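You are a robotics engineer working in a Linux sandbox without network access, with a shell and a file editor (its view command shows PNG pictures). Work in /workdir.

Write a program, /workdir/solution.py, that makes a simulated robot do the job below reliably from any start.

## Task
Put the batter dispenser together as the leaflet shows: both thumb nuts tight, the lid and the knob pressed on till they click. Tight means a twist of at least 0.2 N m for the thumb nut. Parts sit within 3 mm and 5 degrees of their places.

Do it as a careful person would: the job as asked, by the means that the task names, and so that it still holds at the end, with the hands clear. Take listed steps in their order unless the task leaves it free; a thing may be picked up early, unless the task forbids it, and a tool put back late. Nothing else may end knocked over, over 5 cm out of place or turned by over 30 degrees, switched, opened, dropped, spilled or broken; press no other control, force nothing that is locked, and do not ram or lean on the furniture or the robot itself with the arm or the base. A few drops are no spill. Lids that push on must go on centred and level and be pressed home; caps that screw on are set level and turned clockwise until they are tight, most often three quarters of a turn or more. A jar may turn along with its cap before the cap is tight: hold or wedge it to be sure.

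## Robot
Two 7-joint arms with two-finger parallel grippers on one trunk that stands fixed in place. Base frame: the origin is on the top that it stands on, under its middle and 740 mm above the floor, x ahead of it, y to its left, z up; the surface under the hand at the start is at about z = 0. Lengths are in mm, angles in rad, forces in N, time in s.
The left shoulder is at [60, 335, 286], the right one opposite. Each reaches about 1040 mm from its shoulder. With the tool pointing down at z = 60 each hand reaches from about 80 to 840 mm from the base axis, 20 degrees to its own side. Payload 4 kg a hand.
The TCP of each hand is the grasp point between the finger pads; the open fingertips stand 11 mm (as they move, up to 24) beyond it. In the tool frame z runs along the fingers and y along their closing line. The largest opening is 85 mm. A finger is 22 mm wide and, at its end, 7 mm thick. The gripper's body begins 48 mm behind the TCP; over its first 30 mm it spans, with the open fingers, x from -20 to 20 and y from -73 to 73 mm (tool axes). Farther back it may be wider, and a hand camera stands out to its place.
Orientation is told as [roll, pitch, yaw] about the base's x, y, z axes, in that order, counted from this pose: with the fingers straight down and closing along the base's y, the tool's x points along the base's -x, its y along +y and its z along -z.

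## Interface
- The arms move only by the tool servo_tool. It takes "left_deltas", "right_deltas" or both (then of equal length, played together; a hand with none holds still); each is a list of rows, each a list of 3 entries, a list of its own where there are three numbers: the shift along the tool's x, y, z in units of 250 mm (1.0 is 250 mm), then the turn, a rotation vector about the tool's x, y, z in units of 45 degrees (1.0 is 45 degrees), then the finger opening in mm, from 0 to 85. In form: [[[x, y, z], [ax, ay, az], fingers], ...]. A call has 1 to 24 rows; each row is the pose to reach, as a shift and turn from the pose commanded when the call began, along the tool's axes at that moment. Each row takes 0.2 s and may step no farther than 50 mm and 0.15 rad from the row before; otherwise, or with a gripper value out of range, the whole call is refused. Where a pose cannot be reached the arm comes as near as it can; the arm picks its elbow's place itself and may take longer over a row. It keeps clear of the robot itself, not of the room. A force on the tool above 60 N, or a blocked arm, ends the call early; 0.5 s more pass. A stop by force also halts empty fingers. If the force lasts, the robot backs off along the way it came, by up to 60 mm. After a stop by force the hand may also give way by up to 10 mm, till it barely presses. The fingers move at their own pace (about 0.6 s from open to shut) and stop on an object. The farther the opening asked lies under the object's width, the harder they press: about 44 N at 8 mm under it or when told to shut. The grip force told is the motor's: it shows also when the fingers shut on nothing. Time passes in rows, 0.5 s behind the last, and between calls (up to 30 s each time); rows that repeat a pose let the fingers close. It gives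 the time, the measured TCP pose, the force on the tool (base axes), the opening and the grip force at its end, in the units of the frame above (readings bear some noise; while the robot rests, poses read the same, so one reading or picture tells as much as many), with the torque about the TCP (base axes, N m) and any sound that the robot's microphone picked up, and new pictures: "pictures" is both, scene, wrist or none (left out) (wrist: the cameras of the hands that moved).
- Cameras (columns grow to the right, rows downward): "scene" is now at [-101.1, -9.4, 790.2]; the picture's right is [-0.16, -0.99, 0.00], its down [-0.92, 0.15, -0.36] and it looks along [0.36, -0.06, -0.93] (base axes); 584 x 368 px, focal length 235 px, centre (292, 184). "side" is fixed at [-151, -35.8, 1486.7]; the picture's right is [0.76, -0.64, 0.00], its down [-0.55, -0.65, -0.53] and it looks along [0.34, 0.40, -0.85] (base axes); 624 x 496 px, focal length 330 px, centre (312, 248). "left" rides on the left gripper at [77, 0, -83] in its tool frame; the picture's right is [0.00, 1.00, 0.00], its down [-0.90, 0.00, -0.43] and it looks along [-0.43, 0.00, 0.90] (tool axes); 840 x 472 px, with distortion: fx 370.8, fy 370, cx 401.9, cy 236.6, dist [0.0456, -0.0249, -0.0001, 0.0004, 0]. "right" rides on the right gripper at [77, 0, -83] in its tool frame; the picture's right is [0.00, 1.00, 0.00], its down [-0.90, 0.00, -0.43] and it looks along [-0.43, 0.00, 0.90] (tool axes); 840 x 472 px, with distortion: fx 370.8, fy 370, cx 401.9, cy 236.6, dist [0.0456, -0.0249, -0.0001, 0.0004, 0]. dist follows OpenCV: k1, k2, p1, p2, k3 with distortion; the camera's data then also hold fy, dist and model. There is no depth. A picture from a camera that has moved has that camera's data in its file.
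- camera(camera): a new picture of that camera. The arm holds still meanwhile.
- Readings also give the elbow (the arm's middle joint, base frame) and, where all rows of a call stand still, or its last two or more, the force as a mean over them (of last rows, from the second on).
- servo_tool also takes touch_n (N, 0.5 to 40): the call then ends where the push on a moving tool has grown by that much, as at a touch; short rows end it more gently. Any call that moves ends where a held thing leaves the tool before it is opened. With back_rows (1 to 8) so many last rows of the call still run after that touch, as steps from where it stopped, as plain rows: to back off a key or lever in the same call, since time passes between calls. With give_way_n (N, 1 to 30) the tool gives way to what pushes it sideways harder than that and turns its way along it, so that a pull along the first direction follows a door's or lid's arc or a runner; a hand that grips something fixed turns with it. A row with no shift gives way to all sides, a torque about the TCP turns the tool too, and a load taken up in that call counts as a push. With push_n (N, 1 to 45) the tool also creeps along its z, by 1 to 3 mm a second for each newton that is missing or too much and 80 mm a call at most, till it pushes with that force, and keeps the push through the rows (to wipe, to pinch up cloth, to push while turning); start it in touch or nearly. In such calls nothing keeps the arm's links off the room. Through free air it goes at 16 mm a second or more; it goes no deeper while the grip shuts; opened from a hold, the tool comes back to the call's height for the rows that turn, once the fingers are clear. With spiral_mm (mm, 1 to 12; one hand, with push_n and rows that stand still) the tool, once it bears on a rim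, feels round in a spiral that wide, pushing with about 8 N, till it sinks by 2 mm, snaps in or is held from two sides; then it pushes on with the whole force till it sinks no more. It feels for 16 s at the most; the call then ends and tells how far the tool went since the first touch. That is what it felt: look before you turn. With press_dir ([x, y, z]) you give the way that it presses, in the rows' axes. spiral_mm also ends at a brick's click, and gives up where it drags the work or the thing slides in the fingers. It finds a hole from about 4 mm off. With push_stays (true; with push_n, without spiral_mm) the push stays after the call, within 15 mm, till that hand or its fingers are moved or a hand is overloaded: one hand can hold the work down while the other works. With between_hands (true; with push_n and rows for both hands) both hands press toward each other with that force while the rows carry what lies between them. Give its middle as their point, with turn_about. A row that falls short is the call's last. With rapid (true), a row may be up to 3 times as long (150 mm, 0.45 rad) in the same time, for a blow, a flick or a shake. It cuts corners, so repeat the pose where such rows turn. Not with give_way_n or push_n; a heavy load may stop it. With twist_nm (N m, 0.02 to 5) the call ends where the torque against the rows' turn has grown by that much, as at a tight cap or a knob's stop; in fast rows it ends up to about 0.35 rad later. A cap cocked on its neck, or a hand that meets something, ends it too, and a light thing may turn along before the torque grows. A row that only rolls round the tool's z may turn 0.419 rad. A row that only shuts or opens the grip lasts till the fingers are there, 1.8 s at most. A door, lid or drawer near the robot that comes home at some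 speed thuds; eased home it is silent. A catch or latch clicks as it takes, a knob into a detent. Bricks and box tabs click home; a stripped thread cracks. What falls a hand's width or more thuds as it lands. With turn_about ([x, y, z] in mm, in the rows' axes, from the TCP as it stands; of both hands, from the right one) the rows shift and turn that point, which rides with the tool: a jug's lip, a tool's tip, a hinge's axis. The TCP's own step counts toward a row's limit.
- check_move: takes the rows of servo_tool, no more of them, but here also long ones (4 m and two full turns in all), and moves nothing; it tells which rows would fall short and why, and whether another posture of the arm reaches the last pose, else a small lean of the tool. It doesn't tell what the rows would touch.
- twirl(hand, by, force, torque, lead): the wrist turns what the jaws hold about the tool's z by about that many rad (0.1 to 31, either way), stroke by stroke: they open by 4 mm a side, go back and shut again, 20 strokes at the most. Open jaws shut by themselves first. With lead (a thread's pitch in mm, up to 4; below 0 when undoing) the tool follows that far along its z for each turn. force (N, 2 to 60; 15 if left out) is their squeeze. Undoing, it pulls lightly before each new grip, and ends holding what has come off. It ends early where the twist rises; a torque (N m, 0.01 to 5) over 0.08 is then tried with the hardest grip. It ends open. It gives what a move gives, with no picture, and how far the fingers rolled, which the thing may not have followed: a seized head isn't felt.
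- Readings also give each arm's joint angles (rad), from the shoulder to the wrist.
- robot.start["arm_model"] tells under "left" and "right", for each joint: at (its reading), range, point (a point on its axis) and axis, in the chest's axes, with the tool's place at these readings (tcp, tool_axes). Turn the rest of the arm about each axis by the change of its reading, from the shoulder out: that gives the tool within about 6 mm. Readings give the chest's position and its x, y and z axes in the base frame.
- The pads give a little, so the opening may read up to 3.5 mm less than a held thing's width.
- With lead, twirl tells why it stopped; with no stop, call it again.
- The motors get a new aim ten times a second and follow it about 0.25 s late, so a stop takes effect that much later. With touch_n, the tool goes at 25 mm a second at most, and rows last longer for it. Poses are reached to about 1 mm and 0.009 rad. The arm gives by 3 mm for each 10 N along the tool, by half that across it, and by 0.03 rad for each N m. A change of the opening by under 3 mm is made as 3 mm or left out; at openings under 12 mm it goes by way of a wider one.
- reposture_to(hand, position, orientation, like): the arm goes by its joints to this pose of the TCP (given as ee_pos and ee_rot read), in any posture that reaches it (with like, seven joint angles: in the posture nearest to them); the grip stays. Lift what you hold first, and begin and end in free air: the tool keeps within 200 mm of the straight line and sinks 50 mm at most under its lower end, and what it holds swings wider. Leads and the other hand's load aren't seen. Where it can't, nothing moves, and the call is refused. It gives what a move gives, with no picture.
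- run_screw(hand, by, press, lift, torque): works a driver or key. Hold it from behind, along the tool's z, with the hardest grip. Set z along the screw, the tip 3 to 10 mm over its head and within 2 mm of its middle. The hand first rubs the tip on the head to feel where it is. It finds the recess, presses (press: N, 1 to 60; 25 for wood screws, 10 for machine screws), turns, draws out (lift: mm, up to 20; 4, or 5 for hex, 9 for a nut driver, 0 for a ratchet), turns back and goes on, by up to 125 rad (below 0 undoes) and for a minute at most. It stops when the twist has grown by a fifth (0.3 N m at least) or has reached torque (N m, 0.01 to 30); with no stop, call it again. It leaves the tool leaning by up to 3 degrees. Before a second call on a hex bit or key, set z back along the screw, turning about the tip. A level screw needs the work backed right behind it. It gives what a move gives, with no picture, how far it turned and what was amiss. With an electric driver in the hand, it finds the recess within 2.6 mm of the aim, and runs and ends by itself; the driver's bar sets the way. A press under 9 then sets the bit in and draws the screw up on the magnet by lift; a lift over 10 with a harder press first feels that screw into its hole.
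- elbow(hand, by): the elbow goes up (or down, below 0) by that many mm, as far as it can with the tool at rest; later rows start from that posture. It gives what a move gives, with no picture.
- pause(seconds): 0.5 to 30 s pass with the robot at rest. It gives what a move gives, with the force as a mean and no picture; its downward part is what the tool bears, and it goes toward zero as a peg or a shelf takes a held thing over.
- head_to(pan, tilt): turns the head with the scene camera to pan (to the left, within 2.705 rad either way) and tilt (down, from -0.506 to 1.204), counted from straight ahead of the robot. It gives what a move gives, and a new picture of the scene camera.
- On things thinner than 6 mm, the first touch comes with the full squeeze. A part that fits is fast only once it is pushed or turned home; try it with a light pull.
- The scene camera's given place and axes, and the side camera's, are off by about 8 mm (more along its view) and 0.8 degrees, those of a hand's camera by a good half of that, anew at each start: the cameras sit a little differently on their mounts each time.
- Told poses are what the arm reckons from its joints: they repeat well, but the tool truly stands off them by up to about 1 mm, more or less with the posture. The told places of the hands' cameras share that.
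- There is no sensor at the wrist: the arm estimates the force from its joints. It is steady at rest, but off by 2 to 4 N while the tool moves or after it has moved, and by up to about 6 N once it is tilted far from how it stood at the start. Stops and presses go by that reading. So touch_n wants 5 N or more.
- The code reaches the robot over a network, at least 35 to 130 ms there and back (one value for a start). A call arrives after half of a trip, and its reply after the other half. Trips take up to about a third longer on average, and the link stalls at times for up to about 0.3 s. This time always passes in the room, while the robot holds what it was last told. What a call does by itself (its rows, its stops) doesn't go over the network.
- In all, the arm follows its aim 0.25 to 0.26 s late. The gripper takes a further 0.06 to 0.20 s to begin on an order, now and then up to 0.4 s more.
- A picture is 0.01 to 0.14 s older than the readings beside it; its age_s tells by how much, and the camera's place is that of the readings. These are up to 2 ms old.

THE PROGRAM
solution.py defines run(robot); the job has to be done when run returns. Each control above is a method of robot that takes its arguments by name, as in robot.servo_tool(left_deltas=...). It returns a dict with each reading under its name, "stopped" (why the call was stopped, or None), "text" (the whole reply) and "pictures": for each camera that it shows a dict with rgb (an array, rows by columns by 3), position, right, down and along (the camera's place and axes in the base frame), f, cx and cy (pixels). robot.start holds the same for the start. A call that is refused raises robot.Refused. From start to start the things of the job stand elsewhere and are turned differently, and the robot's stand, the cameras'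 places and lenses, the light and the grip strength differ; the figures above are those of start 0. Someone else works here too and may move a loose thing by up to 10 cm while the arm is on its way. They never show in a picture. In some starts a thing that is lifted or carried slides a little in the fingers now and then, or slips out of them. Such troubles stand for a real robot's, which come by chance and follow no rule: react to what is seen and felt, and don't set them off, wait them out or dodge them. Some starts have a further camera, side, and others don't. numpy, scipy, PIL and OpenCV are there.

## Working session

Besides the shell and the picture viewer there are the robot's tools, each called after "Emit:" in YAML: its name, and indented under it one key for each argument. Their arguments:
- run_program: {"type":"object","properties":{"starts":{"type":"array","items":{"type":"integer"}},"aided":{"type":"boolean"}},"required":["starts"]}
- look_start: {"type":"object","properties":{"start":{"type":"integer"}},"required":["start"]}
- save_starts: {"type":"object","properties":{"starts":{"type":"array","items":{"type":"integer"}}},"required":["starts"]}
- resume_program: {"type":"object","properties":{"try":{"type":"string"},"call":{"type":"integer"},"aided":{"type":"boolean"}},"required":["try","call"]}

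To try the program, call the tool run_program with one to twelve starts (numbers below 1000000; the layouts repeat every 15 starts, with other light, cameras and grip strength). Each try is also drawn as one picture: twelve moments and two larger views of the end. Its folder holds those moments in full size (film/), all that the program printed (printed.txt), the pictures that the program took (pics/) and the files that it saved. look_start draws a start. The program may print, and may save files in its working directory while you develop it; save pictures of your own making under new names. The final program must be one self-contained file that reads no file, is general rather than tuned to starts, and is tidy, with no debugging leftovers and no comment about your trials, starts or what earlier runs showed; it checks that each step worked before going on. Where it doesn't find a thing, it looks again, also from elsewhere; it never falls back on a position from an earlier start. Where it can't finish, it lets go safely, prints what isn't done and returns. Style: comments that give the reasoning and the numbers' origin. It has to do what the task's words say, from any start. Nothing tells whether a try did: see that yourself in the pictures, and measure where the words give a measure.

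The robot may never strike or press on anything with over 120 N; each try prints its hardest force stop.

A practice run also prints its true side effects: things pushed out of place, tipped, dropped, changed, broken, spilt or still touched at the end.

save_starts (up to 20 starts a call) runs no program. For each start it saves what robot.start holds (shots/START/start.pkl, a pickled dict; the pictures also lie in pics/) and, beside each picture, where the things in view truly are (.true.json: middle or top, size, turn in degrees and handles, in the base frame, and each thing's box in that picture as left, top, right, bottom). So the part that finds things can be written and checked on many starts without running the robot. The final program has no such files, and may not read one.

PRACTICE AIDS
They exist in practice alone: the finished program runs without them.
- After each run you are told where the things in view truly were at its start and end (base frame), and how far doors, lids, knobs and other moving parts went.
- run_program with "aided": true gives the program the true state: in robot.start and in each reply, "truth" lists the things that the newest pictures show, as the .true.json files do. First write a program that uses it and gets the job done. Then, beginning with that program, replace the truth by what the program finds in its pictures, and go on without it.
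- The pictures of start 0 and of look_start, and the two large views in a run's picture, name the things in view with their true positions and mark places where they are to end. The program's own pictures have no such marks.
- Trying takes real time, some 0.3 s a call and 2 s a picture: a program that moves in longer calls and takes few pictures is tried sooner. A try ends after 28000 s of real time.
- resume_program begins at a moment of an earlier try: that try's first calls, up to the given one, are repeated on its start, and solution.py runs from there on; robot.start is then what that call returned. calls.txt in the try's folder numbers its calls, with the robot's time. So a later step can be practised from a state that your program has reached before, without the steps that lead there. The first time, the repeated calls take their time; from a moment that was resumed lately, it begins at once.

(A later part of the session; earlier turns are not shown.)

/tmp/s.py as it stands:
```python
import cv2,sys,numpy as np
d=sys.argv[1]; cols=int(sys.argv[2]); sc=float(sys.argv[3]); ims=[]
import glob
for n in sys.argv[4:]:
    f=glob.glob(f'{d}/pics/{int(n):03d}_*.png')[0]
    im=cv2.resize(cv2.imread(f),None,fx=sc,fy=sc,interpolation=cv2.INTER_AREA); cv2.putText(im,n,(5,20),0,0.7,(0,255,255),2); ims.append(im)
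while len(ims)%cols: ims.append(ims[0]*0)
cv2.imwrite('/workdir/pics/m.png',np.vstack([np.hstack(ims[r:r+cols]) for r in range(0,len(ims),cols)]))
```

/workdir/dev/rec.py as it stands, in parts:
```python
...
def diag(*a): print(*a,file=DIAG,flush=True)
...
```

Emit:
run_program:
  starts: [165,166,167,168,169,170]

```text
start 165: the program ran to its end; ended at 1415 s after 568 calls; force stops 0; side effects: none; picture: runs/076_start165/film.png
truly, at the start (base frame, mm): dispenser stand middle [369.0, 147.0, 48.0], turned 42.0 degrees; drip tray middle [727.0, 371.0, 9.0], turned -114.0 degrees; drip grid middle [605.0, 223.0, 14.0], turned 43.0 degrees; bridge plate middle [529.0, 349.0, 18.0], turned 45.0 degrees; nozzle middle [230.0, 303.0, 30.0], turned 110.0 degrees; seal ring middle [603.0, 124.0, 4.0], turned -65.0 degrees; hopper middle [143.0, 106.0, 50.0], turned -136.0 degrees; strainer middle [234.0, -229.0, 14.0], turned 128.0 degrees; valve rod middle [340.0, -74.0, 72.0], turned 35.0 degrees; spring middle [212.0, -76.0, 16.0], turned -22.0 degrees; thumb nut middle [555.0, 273.0, 9.0], turned 77.0 degrees; thumb nut middle [534.0, 59.0, 9.0], turned 36.0 degrees; hopper lid middle [80.0, -95.0, 17.0], turned 161.0 degrees; lift knob middle [704.0, 186.0, 14.0], turned 11.0 degrees; leaflet middle [442.0, 547.0, 133.0], turned 44.0 degrees; wooden rest middle [529.0, 349.0, 7.0], turned 45.0 degrees
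truly, at the end (base frame, mm): dispenser stand middle [369.0, 146.0, 48.0], turned 42.0 degrees; drip tray middle [369.0, 147.0, 25.0], turned -138.0 degrees; drip grid middle [369.0, 147.0, 34.0], turned 42.0 degrees; bridge plate middle [370.0, 146.0, 82.0], turned 42.0 degrees; nozzle middle [369.0, 148.0, 90.0], turned 62.0 degrees; seal ring middle [369.0, 148.0, 100.0], turned -51.0 degrees; hopper middle [369.0, 148.0, 154.0], turned -164.0 degrees; strainer middle [369.0, 148.0, 168.0], turned 167.0 degrees; valve rod middle [369.0, 148.0, 178.0], turned 55.0 degrees; spring middle [370.0, 147.0, 203.0], turned 18.0 degrees; thumb nut middle [430.0, 201.0, 95.0], turned 35.0 degrees; thumb nut middle [308.0, 92.0, 95.0], turned -2.0 degrees; hopper lid middle [369.0, 148.0, 213.0], turned -176.0 degrees; lift knob middle [369.0, 148.0, 252.0], turned -9.0 degrees; leaflet middle [442.0, 547.0, 133.0], turned 44.0 degrees
hopper: it left the fingers; trying again
hopper: the hopper doesn't sit in the fingers as it should; trying again
strainer: the strainer isn't where it was; trying again
The dispenser is put together.

start 166: the program ran to its end; ended at 1403 s after 614 calls; force stops 0; side effects: none; picture: runs/076_start166/film.png
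truly, at the start (base frame, mm): dispenser stand middle [427.0, 160.0, 48.0], turned -137.0 degrees; drip tray middle [557.0, 283.0, 9.0], turned 43.0 degrees; drip grid middle [718.0, 328.0, 14.0], turned -29.0 degrees; bridge plate middle [581.0, 444.0, 18.0], turned 55.0 degrees; nozzle middle [165.0, -261.0, 30.0], turned -119.0 degrees; seal ring middle [781.0, 456.0, 4.0], turned -173.0 degrees; hopper middle [178.0, 255.0, 50.0], turned -179.0 degrees; strainer middle [200.0, -137.0, 14.0], turned -163.0 degrees; valve rod middle [401.0, -83.0, 72.0], turned 49.0 degrees; spring middle [288.0, 43.0, 16.0], turned 50.0 degrees; thumb nut middle [819.0, 324.0, 9.0], turned 118.0 degrees; thumb nut middle [513.0, 97.0, 9.0], turned -9.0 degrees; hopper lid middle [131.0, 38.0, 17.0], turned -61.0 degrees; lift knob middle [654.0, 393.0, 14.0], turned 79.0 degrees; leaflet middle [381.0, 531.0, 133.0], turned 54.0 degrees; drying block middle [371.0, -117.0, 15.0], turned 49.0 degrees
truly, at the end (base frame, mm): dispenser stand middle [427.0, 161.0, 48.0], turned -138.0 degrees; drip tray middle [427.0, 161.0, 25.0], turned 43.0 degrees; drip grid middle [428.0, 163.0, 34.0], turned 43.0 degrees; bridge plate middle [428.0, 161.0, 82.0], turned 43.0 degrees; nozzle middle [428.0, 161.0, 90.0], turned -102.0 degrees; seal ring middle [427.0, 160.0, 100.0], turned 140.0 degrees; hopper middle [427.0, 161.0, 154.0], turned 178.0 degrees; strainer middle [427.0, 161.0, 168.0], turned -100.0 degrees; valve rod middle [427.0, 161.0, 178.0], turned 88.0 degrees; spring middle [426.0, 162.0, 203.0], turned 64.0 degrees; thumb nut middle [367.0, 105.0, 95.0], turned 68.0 degrees; thumb nut middle [488.0, 216.0, 95.0], turned -16.0 degrees; hopper lid middle [427.0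, 161.0, 213.0], turned 52.0 degrees; lift knob middle [427.0, 161.0, 252.0], turned 60.0 degrees; leaflet middle [381.0, 531.0, 133.0], turned 54.0 degrees
ring: the ring has just been moved; trying again
ring: the ring isn't where it was; trying again
lid: it left the fingers; trying again
lid: it left the fingers; trying again
The dispenser is put together.

start 167: the program ran to its end; ended at 1461 s after 620 calls; force stops 0; side effects: none; picture: runs/076_start167/film.png
truly, at the start (base frame, mm): dispenser stand middle [410.0, 122.0, 48.0], turned 36.0 degrees; drip tray middle [614.0, 239.0, 9.0], turned -178.0 degrees; drip grid middle [595.0, 69.0, 14.0], turned 61.0 degrees; bridge plate middle [556.0, 373.0, 18.0], turned 40.0 degrees; nozzle middle [249.0, -277.0, 30.0], turned -38.0 degrees; seal ring middle [689.0, 342.0, 4.0], turned -145.0 degrees; hopper middle [245.0, -17.0, 50.0], turned -132.0 degrees; strainer middle [174.0, -320.0, 14.0], turned -133.0 degrees; valve rod middle [314.0, -93.0, 72.0], turned 70.0 degrees; spring middle [395.0, -183.0, 16.0], turned 50.0 degrees; thumb nut middle [732.0, 289.0, 9.0], turned 109.0 degrees; thumb nut middle [407.0, -51.0, 9.0], turned 177.0 degrees; hopper lid middle [108.0, -58.0, 17.0], turned -56.0 degrees; lift knob middle [828.0, 329.0, 14.0], turned -178.0 degrees; drying block middle [298.0, -136.0, 15.0], turned 70.0 degrees; leaflet middle [384.0, 500.0, 133.0], turned 36.0 degrees
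truly, at the end (base frame, mm): dispenser stand middle [410.0, 122.0, 48.0], turned 36.0 degrees; drip tray middle [410.0, 121.0, 25.0], turned -144.0 degrees; drip grid middle [409.0, 122.0, 34.0], turned 36.0 degrees; bridge plate middle [411.0, 122.0, 82.0], turned 36.0 degrees; nozzle middle [412.0, 121.0, 90.0], turned 14.0 degrees; seal ring middle [411.0, 121.0, 100.0], turned 175.0 degrees; hopper middle [411.0, 121.0, 154.0], turned -104.0 degrees; strainer middle [412.0, 121.0, 168.0], turned -126.0 degrees; valve rod middle [412.0, 121.0, 178.0], turned 111.0 degrees; spring middle [413.0, 121.0, 203.0], turned 33.0 degrees; thumb nut middle [344.0, 74.0, 95.0], turned 53.0 degrees; thumb nut middle [476.0, 170.0, 95.0], turned 176.0 degrees; hopper lid middle [411.0, 121.0, 213.0], turned -56.0 degrees; lift knob middle [412.0, 121.0, 252.0], turned 154.0 degrees; leaflet middle [384.0, 500.0, 133.0], turned 36.0 degrees
tray: the tray has just been moved; trying again
tray: the tray isn't where it was; trying again
spring: it left the fingers; trying again
spring: it left the fingers; trying again
The dispenser is put together.

start 168: the program ran to its end; ended at 1275 s after 528 calls; force stops 0; side effects: none; picture: runs/076_start168/film.png
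truly, at the start (base frame, mm): dispenser stand middle [403.0, 104.0, 48.0], turned -78.0 degrees; drip tray middle [663.0, 346.0, 9.0], turned 74.0 degrees; drip grid middle [677.0, 170.0, 14.0], turned -148.0 degrees; bridge plate middle [519.0, 400.0, 18.0], turned 36.0 degrees; nozzle middle [-37.0, -161.0, 30.0], turned -78.0 degrees; seal ring middle [771.0, 472.0, 4.0], turned 155.0 degrees; hopper middle [224.0, -27.0, 50.0], turned 151.0 degrees; strainer middle [147.0, -234.0, 14.0], turned -49.0 degrees; valve rod middle [348.0, -89.0, 72.0], turned 46.0 degrees; spring middle [147.0, -76.0, 16.0], turned 54.0 degrees; thumb nut middle [546.0, 164.0, 9.0], turned -159.0 degrees; thumb nut middle [781.0, 277.0, 9.0], turned 101.0 degrees; hopper lid middle [90.0, 95.0, 17.0], turned 61.0 degrees; lift knob middle [594.0, 267.0, 14.0], turned 12.0 degrees; leaflet middle [365.0, 506.0, 133.0], turned 38.0 degrees; wooden rest middle [519.0, 400.0, 7.0], turned 36.0 degrees
truly, at the end (base frame, mm): dispenser stand middle [402.0, 103.0, 48.0], turned -78.0 degrees; drip tray middle [402.0, 103.0, 25.0], turned -78.0 degrees; drip grid middle [403.0, 103.0, 34.0], turned 102.0 degrees; bridge plate middle [402.0, 103.0, 82.0], turned -78.0 degrees; nozzle middle [402.0, 103.0, 90.0], turned 84.0 degrees; seal ring middle [401.0, 103.0, 100.0], turned 126.0 degrees; hopper middle [402.0, 102.0, 154.0], turned -169.0 degrees; strainer middle [402.0, 102.0, 168.0], turned -69.0 degrees; valve rod middle [402.0, 102.0, 178.0], turned 72.0 degrees; spring middle [401.0, 103.0, 203.0], turned 97.0 degrees; thumb nut middle [419.0, 23.0, 95.0], turned 152.0 degrees; thumb nut middle [384.0, 183.0, 95.0], turned 65.0 degrees; hopper lid middle [402.0, 102.0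, 213.0], turned 131.0 degrees; lift knob middle [402.0, 102.0, 252.0], turned 54.0 degrees; leaflet middle [365.0, 506.0, 133.0], turned 38.0 degrees
The dispenser is put together.

start 169: the program ran to its end; ended at 1314 s after 560 calls; force stops 0; side effects: none; picture: runs/076_start169/film.png
truly, at the start (base frame, mm): dispenser stand middle [368.0, 167.0, 48.0], turned 39.0 degrees; drip tray middle [533.0, 288.0, 9.0], turned 74.0 degrees; drip grid middle [703.0, 496.0, 14.0], turned -153.0 degrees; bridge plate middle [521.0, 434.0, 18.0], turned 38.0 degrees; nozzle middle [90.0, -200.0, 30.0], turned -106.0 degrees; seal ring middle [772.0, 312.0, 4.0], turned -11.0 degrees; hopper middle [143.0, 127.0, 50.0], turned 138.0 degrees; strainer middle [221.0, -165.0, 14.0], turned 35.0 degrees; valve rod middle [443.0, -42.0, 72.0], turned 31.0 degrees; spring middle [157.0, -216.0, 16.0], turned 26.0 degrees; thumb nut middle [469.0, 81.0, 9.0], turned 126.0 degrees; thumb nut middle [642.0, 250.0, 9.0], turned -13.0 degrees; hopper lid middle [202.0, -18.0, 17.0], turned -49.0 degrees; lift knob middle [543.0, 86.0, 14.0], turned -153.0 degrees; leaflet middle [294.0, 520.0, 133.0], turned 50.0 degrees; wooden rest middle [521.0, 434.0, 7.0], turned 38.0 degrees
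truly, at the end (base frame, mm): dispenser stand middle [368.0, 168.0, 48.0], turned 39.0 degrees; drip tray middle [368.0, 168.0, 25.0], turned 39.0 degrees; drip grid middle [370.0, 169.0, 34.0], turned -141.0 degrees; bridge plate middle [369.0, 168.0, 82.0], turned 39.0 degrees; nozzle middle [367.0, 167.0, 90.0], turned -113.0 degrees; seal ring middle [367.0, 168.0, 100.0], turned 7.0 degrees; hopper middle [367.0, 167.0, 154.0], turned 105.0 degrees; strainer middle [367.0, 167.0, 168.0], turned 85.0 degrees; valve rod middle [367.0, 167.0, 178.0], turned 54.0 degrees; thumb nut middle [432.0, 219.0, 95.0], turned 117.0 degrees; thumb nut middle [304.0, 117.0, 95.0], turned -51.0 degrees; hopper lid middle [367.0, 167.0, 213.0], turned 1.0 degrees; lift knob middle [368.0, 167.0, 252.0], turned -160.0 degrees; leaflet middle [294.0, 520.0, 133.0], turned 50.0 degrees
nozzle: it left the fingers; trying again
ring: it left the fingers; trying again
lid: it left the fingers; trying again
The dispenser is put together.

start 170: the program ran to its end; ended at 1442 s after 620 calls; force stops 0; side effects: none; picture: runs/076_start170/film.png
truly, at the start (base frame, mm): dispenser stand middle [384.0, 157.0, 48.0], turned 43.0 degrees; drip tray middle [561.0, 239.0, 9.0], turned 55.0 degrees; drip grid middle [639.0, 195.0, 14.0], turned -130.0 degrees; bridge plate middle [533.0, 420.0, 18.0], turned 54.0 degrees; nozzle middle [456.0, -1.0, 30.0], turned -150.0 degrees; seal ring middle [560.0, 86.0, 4.0], turned -160.0 degrees; hopper middle [165.0, 179.0, 50.0], turned 109.0 degrees; strainer middle [196.0, -205.0, 14.0], turned -110.0 degrees; valve rod middle [358.0, -58.0, 72.0], turned 57.0 degrees; thumb nut middle [718.0, 372.0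, 9.0], turned 73.0 degrees; thumb nut middle [759.0, 299.0, 9.0], turned -113.0 degrees; hopper lid middle [215.0, 10.0, 17.0], turned -176.0 degrees; lift knob middle [656.0, 321.0, 14.0], turned 166.0 degrees; leaflet middle [371.0, 532.0, 133.0], turned 45.0 degrees; drying block middle [333.0, -96.0, 15.0], turned 57.0 degrees; wooden rest middle [533.0, 420.0, 7.0], turned 54.0 degrees
truly, at the end (base frame, mm): dispenser stand middle [384.0, 157.0, 48.0], turned 43.0 degrees; drip tray middle [384.0, 157.0, 25.0], turned 43.0 degrees; drip grid middle [384.0, 157.0, 34.0], turned -137.0 degrees; bridge plate middle [384.0, 157.0, 82.0], turned 43.0 degrees; nozzle middle [384.0, 157.0, 90.0], turned -138.0 degrees; seal ring middle [384.0, 157.0, 100.0], turned -157.0 degrees; hopper middle [383.0, 157.0, 154.0], turned 90.0 degrees; strainer middle [383.0, 157.0, 168.0], turned -69.0 degrees; thumb nut middle [444.0, 213.0, 95.0], turned 34.0 degrees; thumb nut middle [323.0, 102.0, 95.0], turned 178.0 degrees; hopper lid middle [383.0, 157.0, 213.0], turned -100.0 degrees; lift knob middle [383.0, 157.0, 252.0], turned 134.0 degrees; leaflet middle [371.0, 532.0, 133.0], turned 45.0 degrees
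grid: it left the fingers; trying again
nut: the nut has just been moved; trying again
nut: the nut isn't where it was; trying again
nut: it left the fingers; trying again
ring: it left the fingers; trying again
The dispenser is put together.
```

View /workdir/runs/076_start170/film.png

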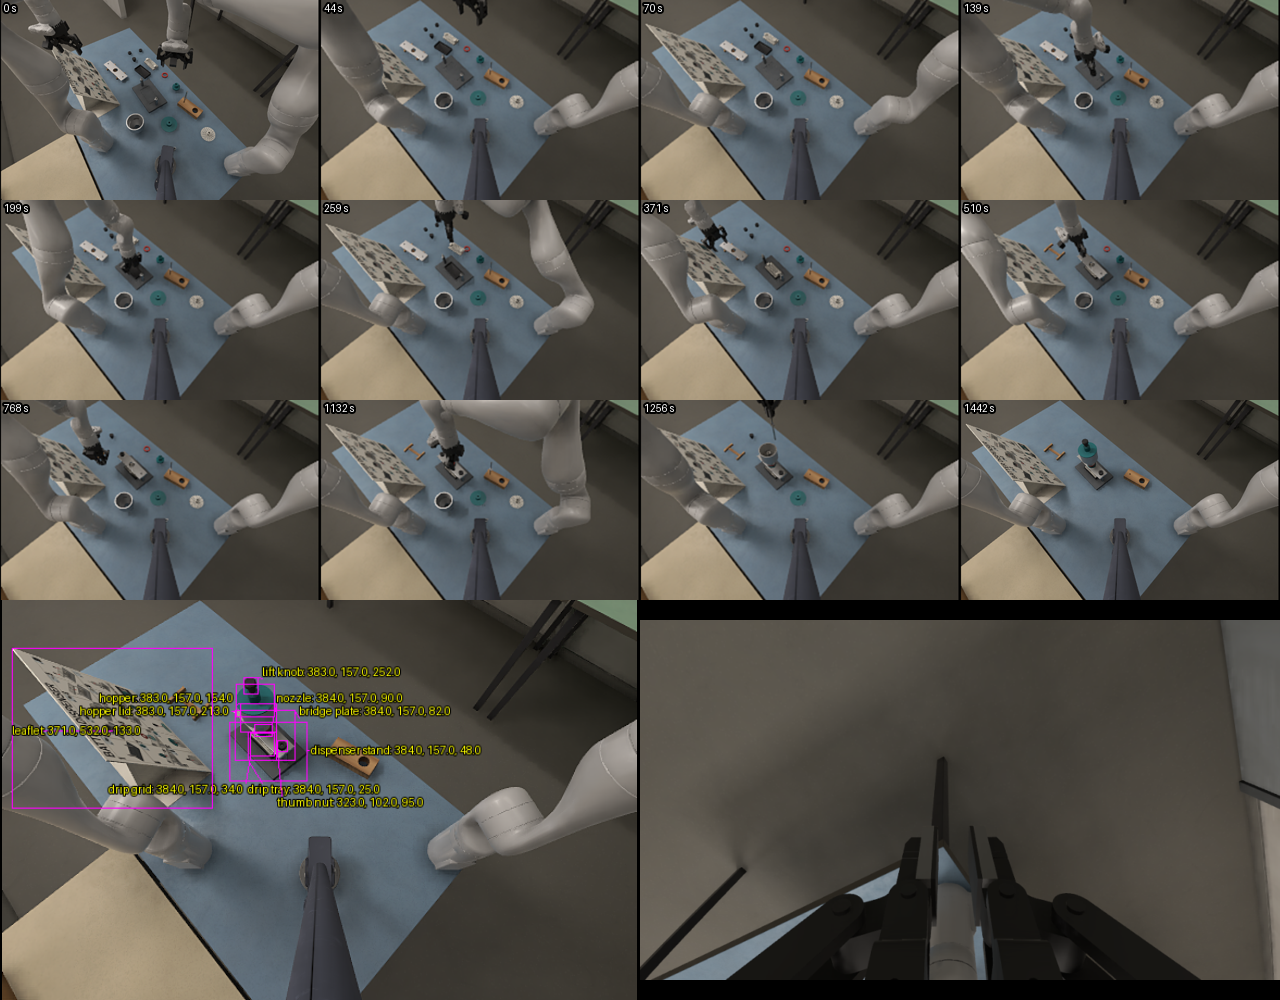

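```bash
cd /workdir && for n in 169 170; do ls runs/076_start$n/pics/*.png | tail -32 | xargs -n1 basename | tr '\n' ' '; echo; done
```

```text
495_left.png 496_left.png 497_left.png 507_left.png 508_left.png 511_left.png 517_left.png 521_left.png 522_left.png 524_left.png 525_left.png 526_left.png 538_left.png 539_left.png 542_left.png 543_left.png 545_left.png 546_left.png 547_left.png 556_left.png 557_left.png 560_left.png 572_left.png 573_left.png 577_left.png 578_left.png 579_left.png 589_left.png 590_left.png 593_left.png 604_left.png 605_left.png 
536_left.png 537_left.png 550_left.png 551_left.png 554_left.png 564_left.png 565_left.png 567_left.png 571_left.png 572_left.png 586_left.png 587_left.png 590_left.png 597_left.png 601_left.png 602_left.png 607_left.png 608_left.png 609_left.png 616_left.png 617_left.png 620_left.png 631_left.png 632_left.png 638_left.png 639_left.png 640_left.png 651_left.png 652_left.png 655_left.png 666_left.png 667_left.png 
```

```bash
cd /workdir && python - <<'E'
import cv2,numpy as np
ims=[]
for r,ns in (('169',(524,525,526)),('170',(597,601,602))):
    for n in ns:
        im=cv2.resize(cv2.imread(f'runs/076_start{r}/pics/{n}_left.png'),None,fx=.62,fy=.62,interpolation=cv2.INTER_AREA); cv2.putText(im,f'{r} {n}',(5,20),0,.7,(0,255,255),2); ims.append(im)
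cv2.imwrite('pics/m.png',np.vstack([np.hstack(ims[:3]),np.hstack(ims[3:])]))
E
```

```text
(no output)
```

View /workdir/pics/m.png

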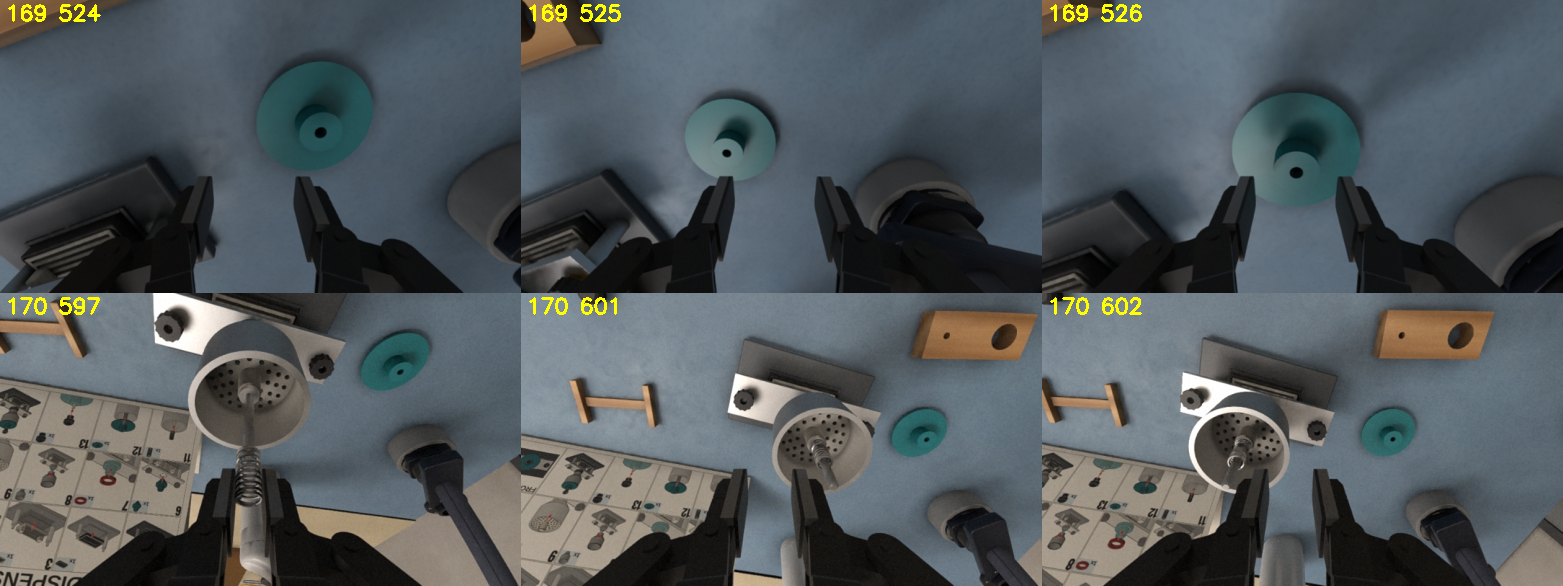

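Emit:
run_program:
  starts: [171,172,173,174,175,176]

```text
start 171: the program ran to its end; ended at 1444 s after 673 calls; force stops 0; side effects: none; picture: runs/077_start171/film.png
truly, at the start (base frame, mm): dispenser stand middle [330.0, 166.0, 48.0], turned 44.0 degrees; drip tray middle [493.0, 307.0, 9.0], turned 67.0 degrees; drip grid middle [718.0, 361.0, 14.0], turned 40.0 degrees; bridge plate middle [370.0, 432.0, 18.0], turned 47.0 degrees; nozzle middle [-36.0, -106.0, 30.0], turned -10.0 degrees; seal ring middle [544.0, 151.0, 4.0], turned 104.0 degrees; hopper middle [118.0, 156.0, 50.0], turned 64.0 degrees; strainer middle [49.0, -198.0, 14.0], turned 74.0 degrees; valve rod middle [286.0, -92.0, 72.0], turned 39.0 degrees; spring middle [357.0, 8.0, 16.0], turned 1.0 degrees; thumb nut middle [440.0, 108.0, 9.0], turned -3.0 degrees; thumb nut middle [511.0, 467.0, 9.0], turned 142.0 degrees; hopper lid middle [169.0, -46.0, 17.0], turned -44.0 degrees; lift knob middle [614.0, 353.0, 14.0], turned -45.0 degrees; leaflet middle [251.0, 529.0, 133.0], turned 45.0 degrees; drying block middle [251.0, -120.0, 15.0], turned 39.0 degrees
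truly, at the end (base frame, mm): dispenser stand middle [331.0, 166.0, 48.0], turned 44.0 degrees; drip tray middle [331.0, 166.0, 25.0], turned 44.0 degrees; drip grid middle [330.0, 165.0, 34.0], turned 44.0 degrees; bridge plate middle [332.0, 166.0, 82.0], turned 44.0 degrees; nozzle middle [331.0, 166.0, 90.0], turned 124.0 degrees; seal ring middle [331.0, 167.0, 100.0], turned 96.0 degrees; hopper middle [331.0, 166.0, 154.0], turned 54.0 degrees; strainer middle [331.0, 166.0, 168.0], turned -122.0 degrees; valve rod middle [331.0, 167.0, 178.0], turned 75.0 degrees; thumb nut middle [389.0, 223.0, 95.0], turned -14.0 degrees; thumb nut middle [272.0, 109.0, 95.0], turned -123.0 degrees; hopper lid middle [331.0, 166.0, 213.0], turned 9.0 degrees; lift knob middle [331.0, 167.0, 252.0], turned -61.0 degrees; leaflet middle [251.0, 529.0, 133.0], turned 45.0 degrees
nut: the nut doesn't go in; trying again
The dispenser is put together.

start 172: the program ran to its end; ended at 1281 s after 542 calls; force stops 0; side effects: none; picture: runs/077_start172/film.png
truly, at the start (base frame, mm): dispenser stand middle [459.0, 143.0, 48.0], turned 119.0 degrees; drip tray middle [559.0, 257.0, 9.0], turned -48.0 degrees; drip grid middle [723.0, 418.0, 14.0], turned -140.0 degrees; bridge plate middle [545.0, 460.0, 18.0], turned 44.0 degrees; nozzle middle [243.0, -132.0, 30.0], turned 143.0 degrees; seal ring middle [659.0, 165.0, 4.0], turned 45.0 degrees; hopper middle [236.0, 52.0, 50.0], turned 79.0 degrees; strainer middle [158.0, -250.0, 14.0], turned 171.0 degrees; valve rod middle [414.0, -36.0, 72.0], turned 30.0 degrees; spring middle [169.0, -93.0, 16.0], turned 88.0 degrees; thumb nut middle [329.0, 252.0, 9.0], turned 38.0 degrees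; thumb nut middle [716.0, 239.0, 9.0], turned -81.0 degrees; hopper lid middle [143.0, 161.0, 17.0], turned 164.0 degrees; lift knob middle [850.0, 358.0, 14.0], turned -5.0 degrees; leaflet middle [349.0, 525.0, 133.0], turned 39.0 degrees; wooden rest middle [545.0, 460.0, 7.0], turned 44.0 degrees
truly, at the end (base frame, mm): dispenser stand middle [459.0, 142.0, 48.0], turned 119.0 degrees; drip tray middle [459.0, 143.0, 25.0], turned -61.0 degrees; drip grid middle [459.0, 143.0, 34.0], turned 119.0 degrees; bridge plate middle [459.0, 142.0, 82.0], turned -61.0 degrees; nozzle middle [460.0, 141.0, 90.0], turned -174.0 degrees; seal ring middle [460.0, 141.0, 100.0], turned 12.0 degrees; hopper middle [460.0, 141.0, 154.0], turned 113.0 degrees; strainer middle [460.0, 141.0, 168.0], turned 161.0 degrees; valve rod middle [460.0, 141.0, 178.0], turned 44.0 degrees; thumb nut middle [499.0, 71.0, 95.0], turned -60.0 degrees; thumb nut middle [419.0, 214.0, 95.0], turned -103.0 degrees; hopper lid middle [460.0, 141.0, 213.0], turned 149.0 degrees; lift knob middle [460.0, 141.0, 252.0], turned -38.0 degrees; leaflet middle [349.0, 525.0, 133.0], turned 39.0 degrees
nut: the nut lies otherwise than planned for; trying again
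The dispenser is put together.

start 173: the program ran to its end; ended at 1264 s after 507 calls; force stops 0; side effects: none; picture: runs/077_start173/film.png
truly, at the start (base frame, mm): dispenser stand middle [386.0, 203.0, 48.0], turned 55.0 degrees; drip tray middle [588.0, 269.0, 9.0], turned -29.0 degrees; drip grid middle [717.0, 467.0, 14.0], turned -131.0 degrees; bridge plate middle [519.0, 496.0, 18.0], turned 70.0 degrees; nozzle middle [93.0, 215.0, 30.0], turned -87.0 degrees; seal ring middle [524.0, 157.0, 4.0], turned -12.0 degrees; hopper middle [206.0, 298.0, 50.0], turned -45.0 degrees; strainer middle [85.0, -98.0, 14.0], turned 89.0 degrees; valve rod middle [334.0, -35.0, 72.0], turned 43.0 degrees; spring middle [228.0, 92.0, 16.0], turned 148.0 degrees; thumb nut middle [562.0, 374.0, 9.0], turned -62.0 degrees; thumb nut middle [304.0, 53.0, 9.0], turned 55.0 degrees; hopper lid middle [158.0, 33.0, 17.0], turned 143.0 degrees; lift knob middle [736.0, 329.0, 14.0], turned 180.0 degrees; leaflet middle [335.0, 591.0, 133.0], turned 50.0 degrees; wooden rest middle [519.0, 496.0, 7.0], turned 70.0 degrees
truly, at the end (base frame, mm): dispenser stand middle [386.0, 204.0, 48.0], turned 55.0 degrees; drip tray middle [386.0, 204.0, 25.0], turned 55.0 degrees; drip grid middle [386.0, 204.0, 34.0], turned -125.0 degrees; bridge plate middle [386.0, 205.0, 82.0], turned 55.0 degrees; nozzle middle [385.0, 205.0, 90.0], turned -43.0 degrees; seal ring middle [385.0, 204.0, 100.0], turned -18.0 degrees; hopper middle [385.0, 205.0, 154.0], turned -59.0 degrees; strainer middle [385.0, 205.0, 168.0], turned -166.0 degrees; valve rod middle [385.0, 205.0, 178.0], turned 76.0 degrees; thumb nut middle [339.0, 137.0, 95.0],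 turned 146.0 degrees; hopper lid middle [385.0, 205.0, 213.0], turned 91.0 degrees; lift knob middle [384.0, 205.0, 252.0], turned 86.0 degrees; leaflet middle [335.0, 591.0, 133.0], turned 50.0 degrees
The dispenser is put together.

start 174: the program ran to its end; ended at 1229 s after 508 calls; force stops 0; side effects: none; picture: runs/077_start174/film.png
truly, at the start (base frame, mm): dispenser stand middle [382.0, 182.0, 48.0], turned 45.0 degrees; drip tray middle [593.0, 206.0, 9.0], turned 37.0 degrees; drip grid middle [832.0, 361.0, 14.0], turned 24.0 degrees; bridge plate middle [525.0, 403.0, 18.0], turned 31.0 degrees; nozzle middle [260.0, 5.0, 30.0], turned 143.0 degrees; seal ring middle [707.0, 242.0, 4.0], turned 13.0 degrees; hopper middle [191.0, 98.0, 50.0], turned -71.0 degrees; strainer middle [55.0, -176.0, 14.0], turned -162.0 degrees; valve rod middle [386.0, -36.0, 72.0], turned 32.0 degrees; spring middle [498.0, 32.0, 16.0], turned 25.0 degrees; thumb nut middle [512.0, 86.0, 9.0], turned 25.0 degrees; thumb nut middle [485.0, -27.0, 9.0], turned -61.0 degrees; hopper lid middle [139.0, -46.0, 17.0], turned -43.0 degrees; lift knob middle [751.0, 503.0, 14.0], turned -65.0 degrees; drying block middle [348.0, -60.0, 15.0], turned 32.0 degrees; leaflet middle [389.0, 570.0, 133.0], turned 52.0 degrees
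truly, at the end (base frame, mm): dispenser stand middle [382.0, 181.0, 48.0], turned 45.0 degrees; drip tray middle [382.0, 181.0, 25.0], turned 45.0 degrees; drip grid middle [381.0, 181.0, 34.0], turned 46.0 degrees; bridge plate middle [382.0, 181.0, 82.0], turned 46.0 degrees; nozzle middle [381.0, 181.0, 90.0], turned 167.0 degrees; seal ring middle [380.0, 182.0, 100.0], turned 15.0 degrees; hopper middle [380.0, 181.0, 154.0], turned -31.0 degrees; strainer middle [380.0, 181.0, 168.0], turned 147.0 degrees; valve rod middle [380.0, 181.0, 178.0], turned 46.0 degrees; spring middle [380.0, 181.0, 203.0], turned 26.0 degrees; thumb nut middle [439.0, 240.0, 95.0], turned 50.0 degrees; thumb nut middle [324.0, 123.0, 95.0], turned -69.0 degrees; hopper lid middle [380.0, 181.0, 213.0], turned 23.0 degrees; lift knob middle [380.0, 181.0, 252.0], turned -106.0 degrees; leaflet middle [389.0, 570.0, 133.0], turned 52.0 degrees
The dispenser is put together.

start 175: the program ran to its end; ended at 1207 s after 498 calls; force stops 0; side effects: none; picture: runs/077_start175/film.png
truly, at the start (base frame, mm): dispenser stand middle [375.0, -231.0, 48.0], turned 88.0 degrees; drip tray middle [536.0, -187.0, 9.0], turned 138.0 degrees; drip grid middle [476.0, -31.0, 14.0], turned -80.0 degrees; bridge plate middle [332.0, 56.0, 18.0], turned 81.0 degrees; nozzle middle [491.0, -374.0, 30.0], turned 72.0 degrees; seal ring middle [547.0, 150.0, 4.0], turned -142.0 degrees; hopper middle [315.0, -461.0, 50.0], turned 108.0 degrees; strainer middle [457.0, -540.0, 14.0], turned 80.0 degrees; valve rod middle [577.0, -388.0, 72.0], turned 95.0 degrees; spring middle [468.0, -680.0, 16.0], turned -86.0 degrees; thumb nut middle [616.0, -29.0,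 9.0], turned -106.0 degrees; thumb nut middle [446.0, 92.0, 9.0], turned -157.0 degrees; hopper lid middle [246.0, -594.0, 17.0], turned 15.0 degrees; lift knob middle [389.0, -81.0, 14.0], turned 85.0 degrees; drying block middle [581.0, -433.0, 15.0], turned 95.0 degrees; wooden rest middle [332.0, 56.0, 7.0], turned 81.0 degrees
truly, at the end (base frame, mm): dispenser stand middle [375.0, -231.0, 48.0], turned 88.0 degrees; drip tray middle [375.0, -231.0, 25.0], turned -92.0 degrees; drip grid middle [375.0, -229.0, 34.0], turned -92.0 degrees; bridge plate middle [375.0, -230.0, 82.0], turned 88.0 degrees; nozzle middle [374.0, -231.0, 90.0], turned 54.0 degrees; seal ring middle [375.0, -231.0, 100.0], turned -148.0 degrees; hopper middle [374.0, -231.0, 154.0], turned 157.0 degrees; strainer middle [374.0, -231.0, 168.0], turned 122.0 degrees; valve rod middle [374.0, -232.0, 178.0], turned 119.0 degrees; spring middle [374.0, -231.0, 203.0], turned -27.0 degrees; thumb nut middle [372.0, -313.0, 95.0], turned -159.0 degrees; thumb nut middle [378.0, -149.0, 95.0], turned 170.0 degrees; hopper lid middle [374.0, -231.0, 213.0], turned 173.0 degrees; lift knob middle [374.0, -232.0, 252.0], turned -36.0 degrees
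The dispenser is put together.

start 176: the program ran to its end; ended at 1269 s after 534 calls; force stops 0; side effects: none; picture: runs/077_start176/film.png
truly, at the start (base frame, mm): dispenser stand middle [389.0, 177.0, 48.0], turned 45.0 degrees; drip tray middle [549.0, 304.0, 9.0], turned 55.0 degrees; drip grid middle [701.0, 405.0, 14.0], turned -11.0 degrees; bridge plate middle [528.0, 430.0, 18.0], turned 57.0 degrees; nozzle middle [486.0, 89.0, 30.0], turned 86.0 degrees; seal ring middle [758.0, 322.0, 4.0], turned 43.0 degrees; hopper middle [163.0, 76.0, 50.0], turned -148.0 degrees; strainer middle [43.0, -125.0, 14.0], turned -51.0 degrees; valve rod middle [256.0, 17.0, 72.0], turned 80.0 degrees; spring middle [110.0, -215.0, 16.0], turned 121.0 degrees; thumb nut middle [427.0, 343.0, 9.0], turned 48.0 degrees; thumb nut middle [627.0, 267.0, 9.0], turned 153.0 degrees; hopper lid middle [219.0, 290.0, 17.0], turned 159.0 degrees; lift knob middle [669.0, 179.0, 14.0], turned 6.0 degrees; leaflet middle [403.0, 552.0, 133.0], turned 49.0 degrees; drying block middle [248.0, -27.0, 15.0], turned 80.0 degrees
truly, at the end (base frame, mm): dispenser stand middle [389.0, 177.0, 48.0], turned 45.0 degrees; drip tray middle [389.0, 176.0, 25.0], turned 45.0 degrees; drip grid middle [390.0, 177.0, 34.0], turned 45.0 degrees; bridge plate middle [389.0, 177.0, 82.0], turned 44.0 degrees; nozzle middle [389.0, 177.0, 90.0], turned 85.0 degrees; seal ring middle [389.0, 178.0, 100.0], turned 27.0 degrees; hopper middle [389.0, 177.0, 154.0], turned -161.0 degrees; strainer middle [388.0, 177.0, 168.0], turned -55.0 degrees; valve rod middle [388.0, 177.0, 178.0], turned 103.0 degrees; thumb nut middle [447.0, 235.0, 95.0], turned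 -60.0 degrees; thumb nut middle [330.0, 119.0, 95.0], turned 112.0 degrees; hopper lid middle [389.0, 177.0, 213.0], turned -108.0 degrees; lift knob middle [388.0, 177.0, 252.0], turned 40.0 degrees; leaflet middle [403.0, 552.0, 133.0], turned 49.0 degrees
nut: the nut has just been moved; trying again
nut: the nut isn't where it was; trying again
The dispenser is put together.
```

```bash
cd /workdir && python /tmp/s.py runs/076_start169 3 0.62 517 521 522
```

```text
(no output)
```

View /workdir/pics/m.png

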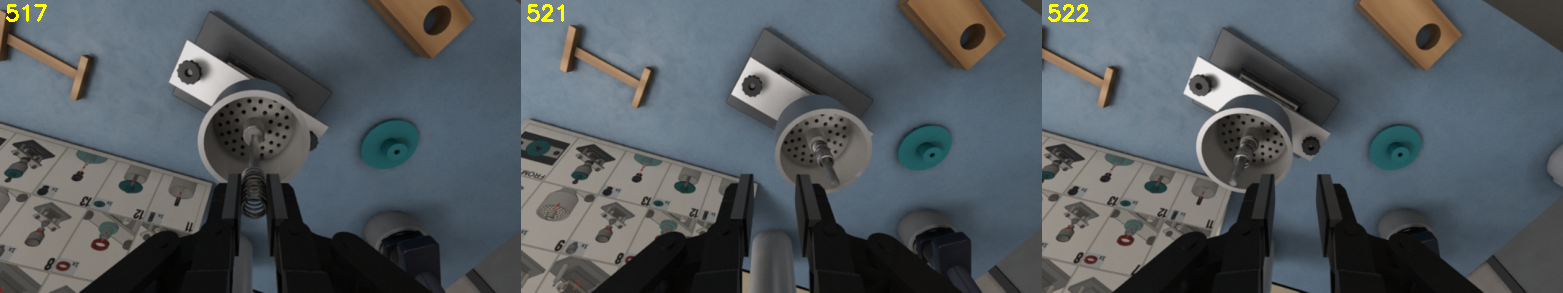

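```bash
cd /workdir && cat > dev/hidden.py <<'E'
"""the second look after the spring was set (17 pictures from the end, if lid and knob went smoothly)"""
import cv2,numpy as np,glob,sys
ims=[]
for a in sys.argv[1:]:
    r,_,k=a.partition(':'); d=glob.glob(f'/workdir/runs/*_start{r}')[-1]; P=sorted(glob.glob(d+'/pics/*.png'),key=lambda f:int(f.split('/')[-1].split('_')[0]))
    f=P[-int(k or 17)]; im=cv2.imread(f)[:400,150:690].copy(); cv2.putText(im,r+' '+f.split('/')[-1][:3],(5,20),0,.7,(0,255,255),2); ims.append(cv2.resize(im,None,fx=.75,fy=.75,interpolation=cv2.INTER_AREA))
while len(ims)%4: ims.append(ims[0]*0)
cv2.imwrite('/workdir/pics/m.png',np.vstack([np.hstack(ims[k:k+4]) for k in range(0,len(ims),4)]))
E
python dev/hidden.py 171 172 173 176; grep -n "twirl" runs/077_start171/calls.txt; ls runs/077_start171/pics/*.png | xargs -n1 basename | cut -c1-3 | tr '\n' ' '
```

```text
188:188 408.9 s twirl
189:189 480.3 s twirl
190:190 520.8 s twirl
374:374 850.1 s twirl
375:375 921.3 s twirl
376:376 969.2 s twirl
000 000 000 000 011 012 016 017 021 023 024 027 031 032 033 046 048 049 050 064 068 069 073 075 080 086 087 088 099 101 104 114 115 121 122 123 135 136 139 149 150 156 157 158 169 170 173 183 184 189 190 191 202 203 206 213 229 230 235 236 237 249 250 253 260 267 275 282 289 296 303 311 319 326 333 340 351 367 368 372 373 374 378 379 382 383 387 393 394 395 406 407 410 425 426 437 438 439 451 452 455 464 465 469 470 471 484 485 489 512 513 525 526 527 534 535 538 547 548 560 561 562 574 575 578 587 588 589 590 591 603 604 607 617 618 623 624 625 635 636 639 645 650 651 655 656 657 669 670 674 685 686 691 692 694 704 705 709 720 721 
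```

View /workdir/pics/m.png

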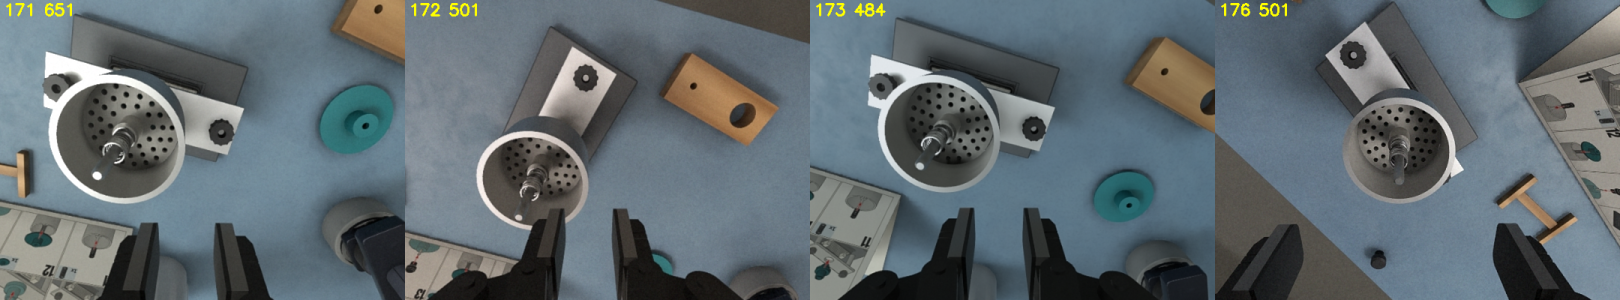

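```bash
cd /workdir && python /tmp/s.py runs/077_start171 3 0.7 237 249 250 253 260 340 351 374 387; sed -n 228,250p runs/077_start171/calls.txt | tr '\n' ';'
```

```text
228 573.5 s servo_tool;229 575.0 s servo_tool;230 575.8 s servo_tool;231 576.7 s servo_tool;232 577.6 s servo_tool;233 578.3 s servo_tool;234 579.1 s servo_tool;235 579.8 s servo_tool;236 581.1 s servo_tool;237 581.9 s servo_tool;238 582.9 s servo_tool;239 583.7 s servo_tool;240 584.5 s servo_tool;241 585.2 s servo_tool;242 586.0 s servo_tool;243 587.7 s servo_tool;244 588.4 s servo_tool;245 589.4 s servo_tool;246 590.3 s servo_tool;247 591.0 s servo_tool;248 591.8 s servo_tool;249 592.5 s servo_tool;250 593.7 s servo_tool;
```

View /workdir/pics/m.png

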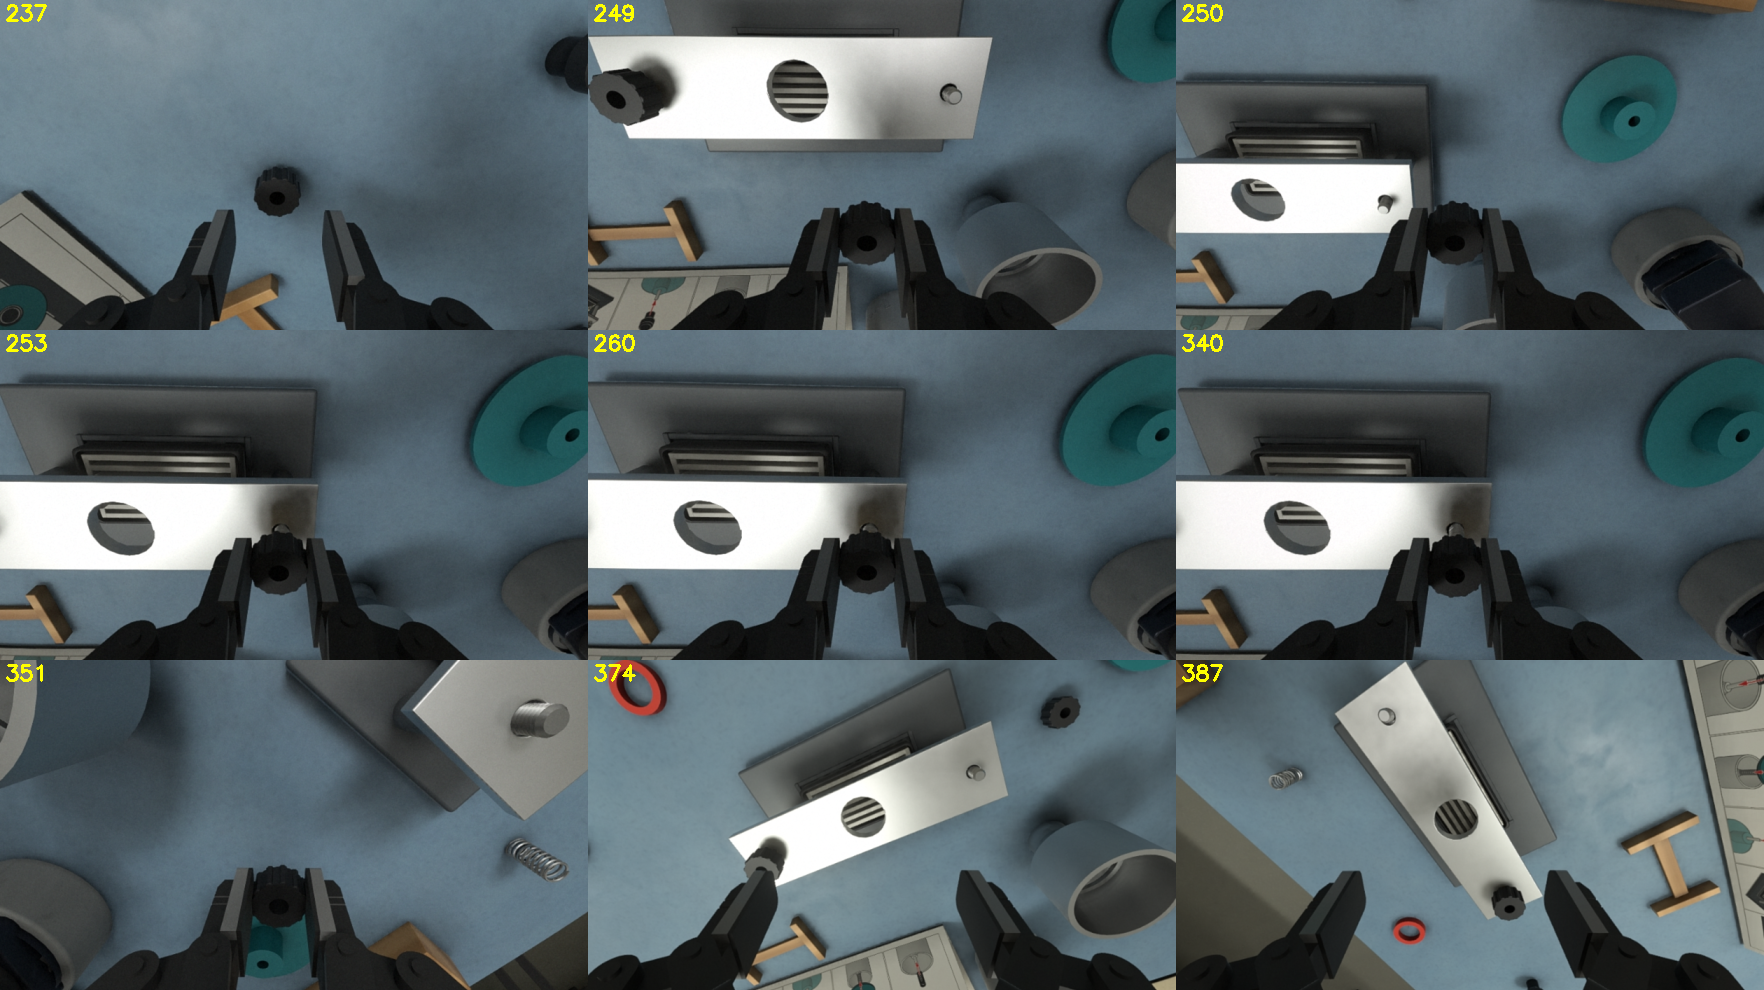

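```bash
cd /workdir && python - <<'E'
import glob,re,numpy as np,collections
H=collections.defaultdict(list); N=collections.defaultdict(list)
for d in sorted(glob.glob('runs/*/diag.txt')):
    if int(d[5:8])<44: continue
    part=None; k=0
    for l in open(d):
        if l.startswith('== step'): part=l.split()[3]; k=0
        if 'changed by as much' in l: k+=1
        m=re.search(r'set in, over seat by \[(.*)\]',l)
        if m: H[part].append(float(m.group(1).split()[2])); N[part].append(k)
for p in H: print(p,len(H[p]),np.round(np.percentile(H[p],[0,10,50,90,100]),1),'touches',collections.Counter(N[p]).most_common())
print(np.sort(H['nut']))
E
```

```text
rod 38 [-0.7 -0.4 -0.1  0.7  1.1] touches [(0, 20), (1, 16), (2, 2)]
spring 29 [-5.  -1.4  0.3  0.9  2.2] touches [(0, 16), (1, 12), (2, 1)]
lid 28 [0.8 1.  1.2 1.6 1.9] touches [(1, 27), (0, 1)]
knob 29 [0.8 1.  1.5 1.9 1.9] touches [(1, 28), (0, 1)]
tray 28 [-0.3  0.2  0.7  1.1  1.8] touches [(1, 21), (3, 3), (2, 2), (6, 1), (0, 1)]
grid 29 [-2.9 -0.3  0.1  0.7  1. ] touches [(1, 25), (0, 4)]
bridge 28 [-1.3 -1.  -0.7 -0.1  1.9] touches [(1, 15), (0, 12), (2, 1)]
nut 59 [6.8 7.  7.6 8.2 8.6] touches [(1, 56), (2, 2), (4, 1)]
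nozzle 28 [-0.4 -0.3 -0.   0.2  0.7] touches [(1, 22), (0, 6)]
ring 28 [20.1 20.7 21.4 22.2 22.7] touches [(0, 28)]
hopper 28 [-0.5 -0.2  0.1  0.5  0.7] touches [(0, 15), (1, 13)]
strainer 28 [-1.  -0.8 -0.6 -0.2 -0.1] touches [(0, 17), (1, 11)]
[6.8 6.8 6.9 6.9 6.9 7.  7.  7.1 7.1 7.1 7.2 7.3 7.3 7.4 7.4 7.4 7.4 7.5
 7.5 7.5 7.5 7.5 7.6 7.6 7.6 7.6 7.6 7.6 7.6 7.6 7.6 7.6 7.7 7.7 7.7 7.7
 7.7 7.7 7.7 7.8 7.8 7.8 7.8 7.8 7.8 7.8 7.8 7.9 7.9 8.  8.  8.1 8.2 8.3
 8.4 8.5 8.6 8.6 8.6]
```

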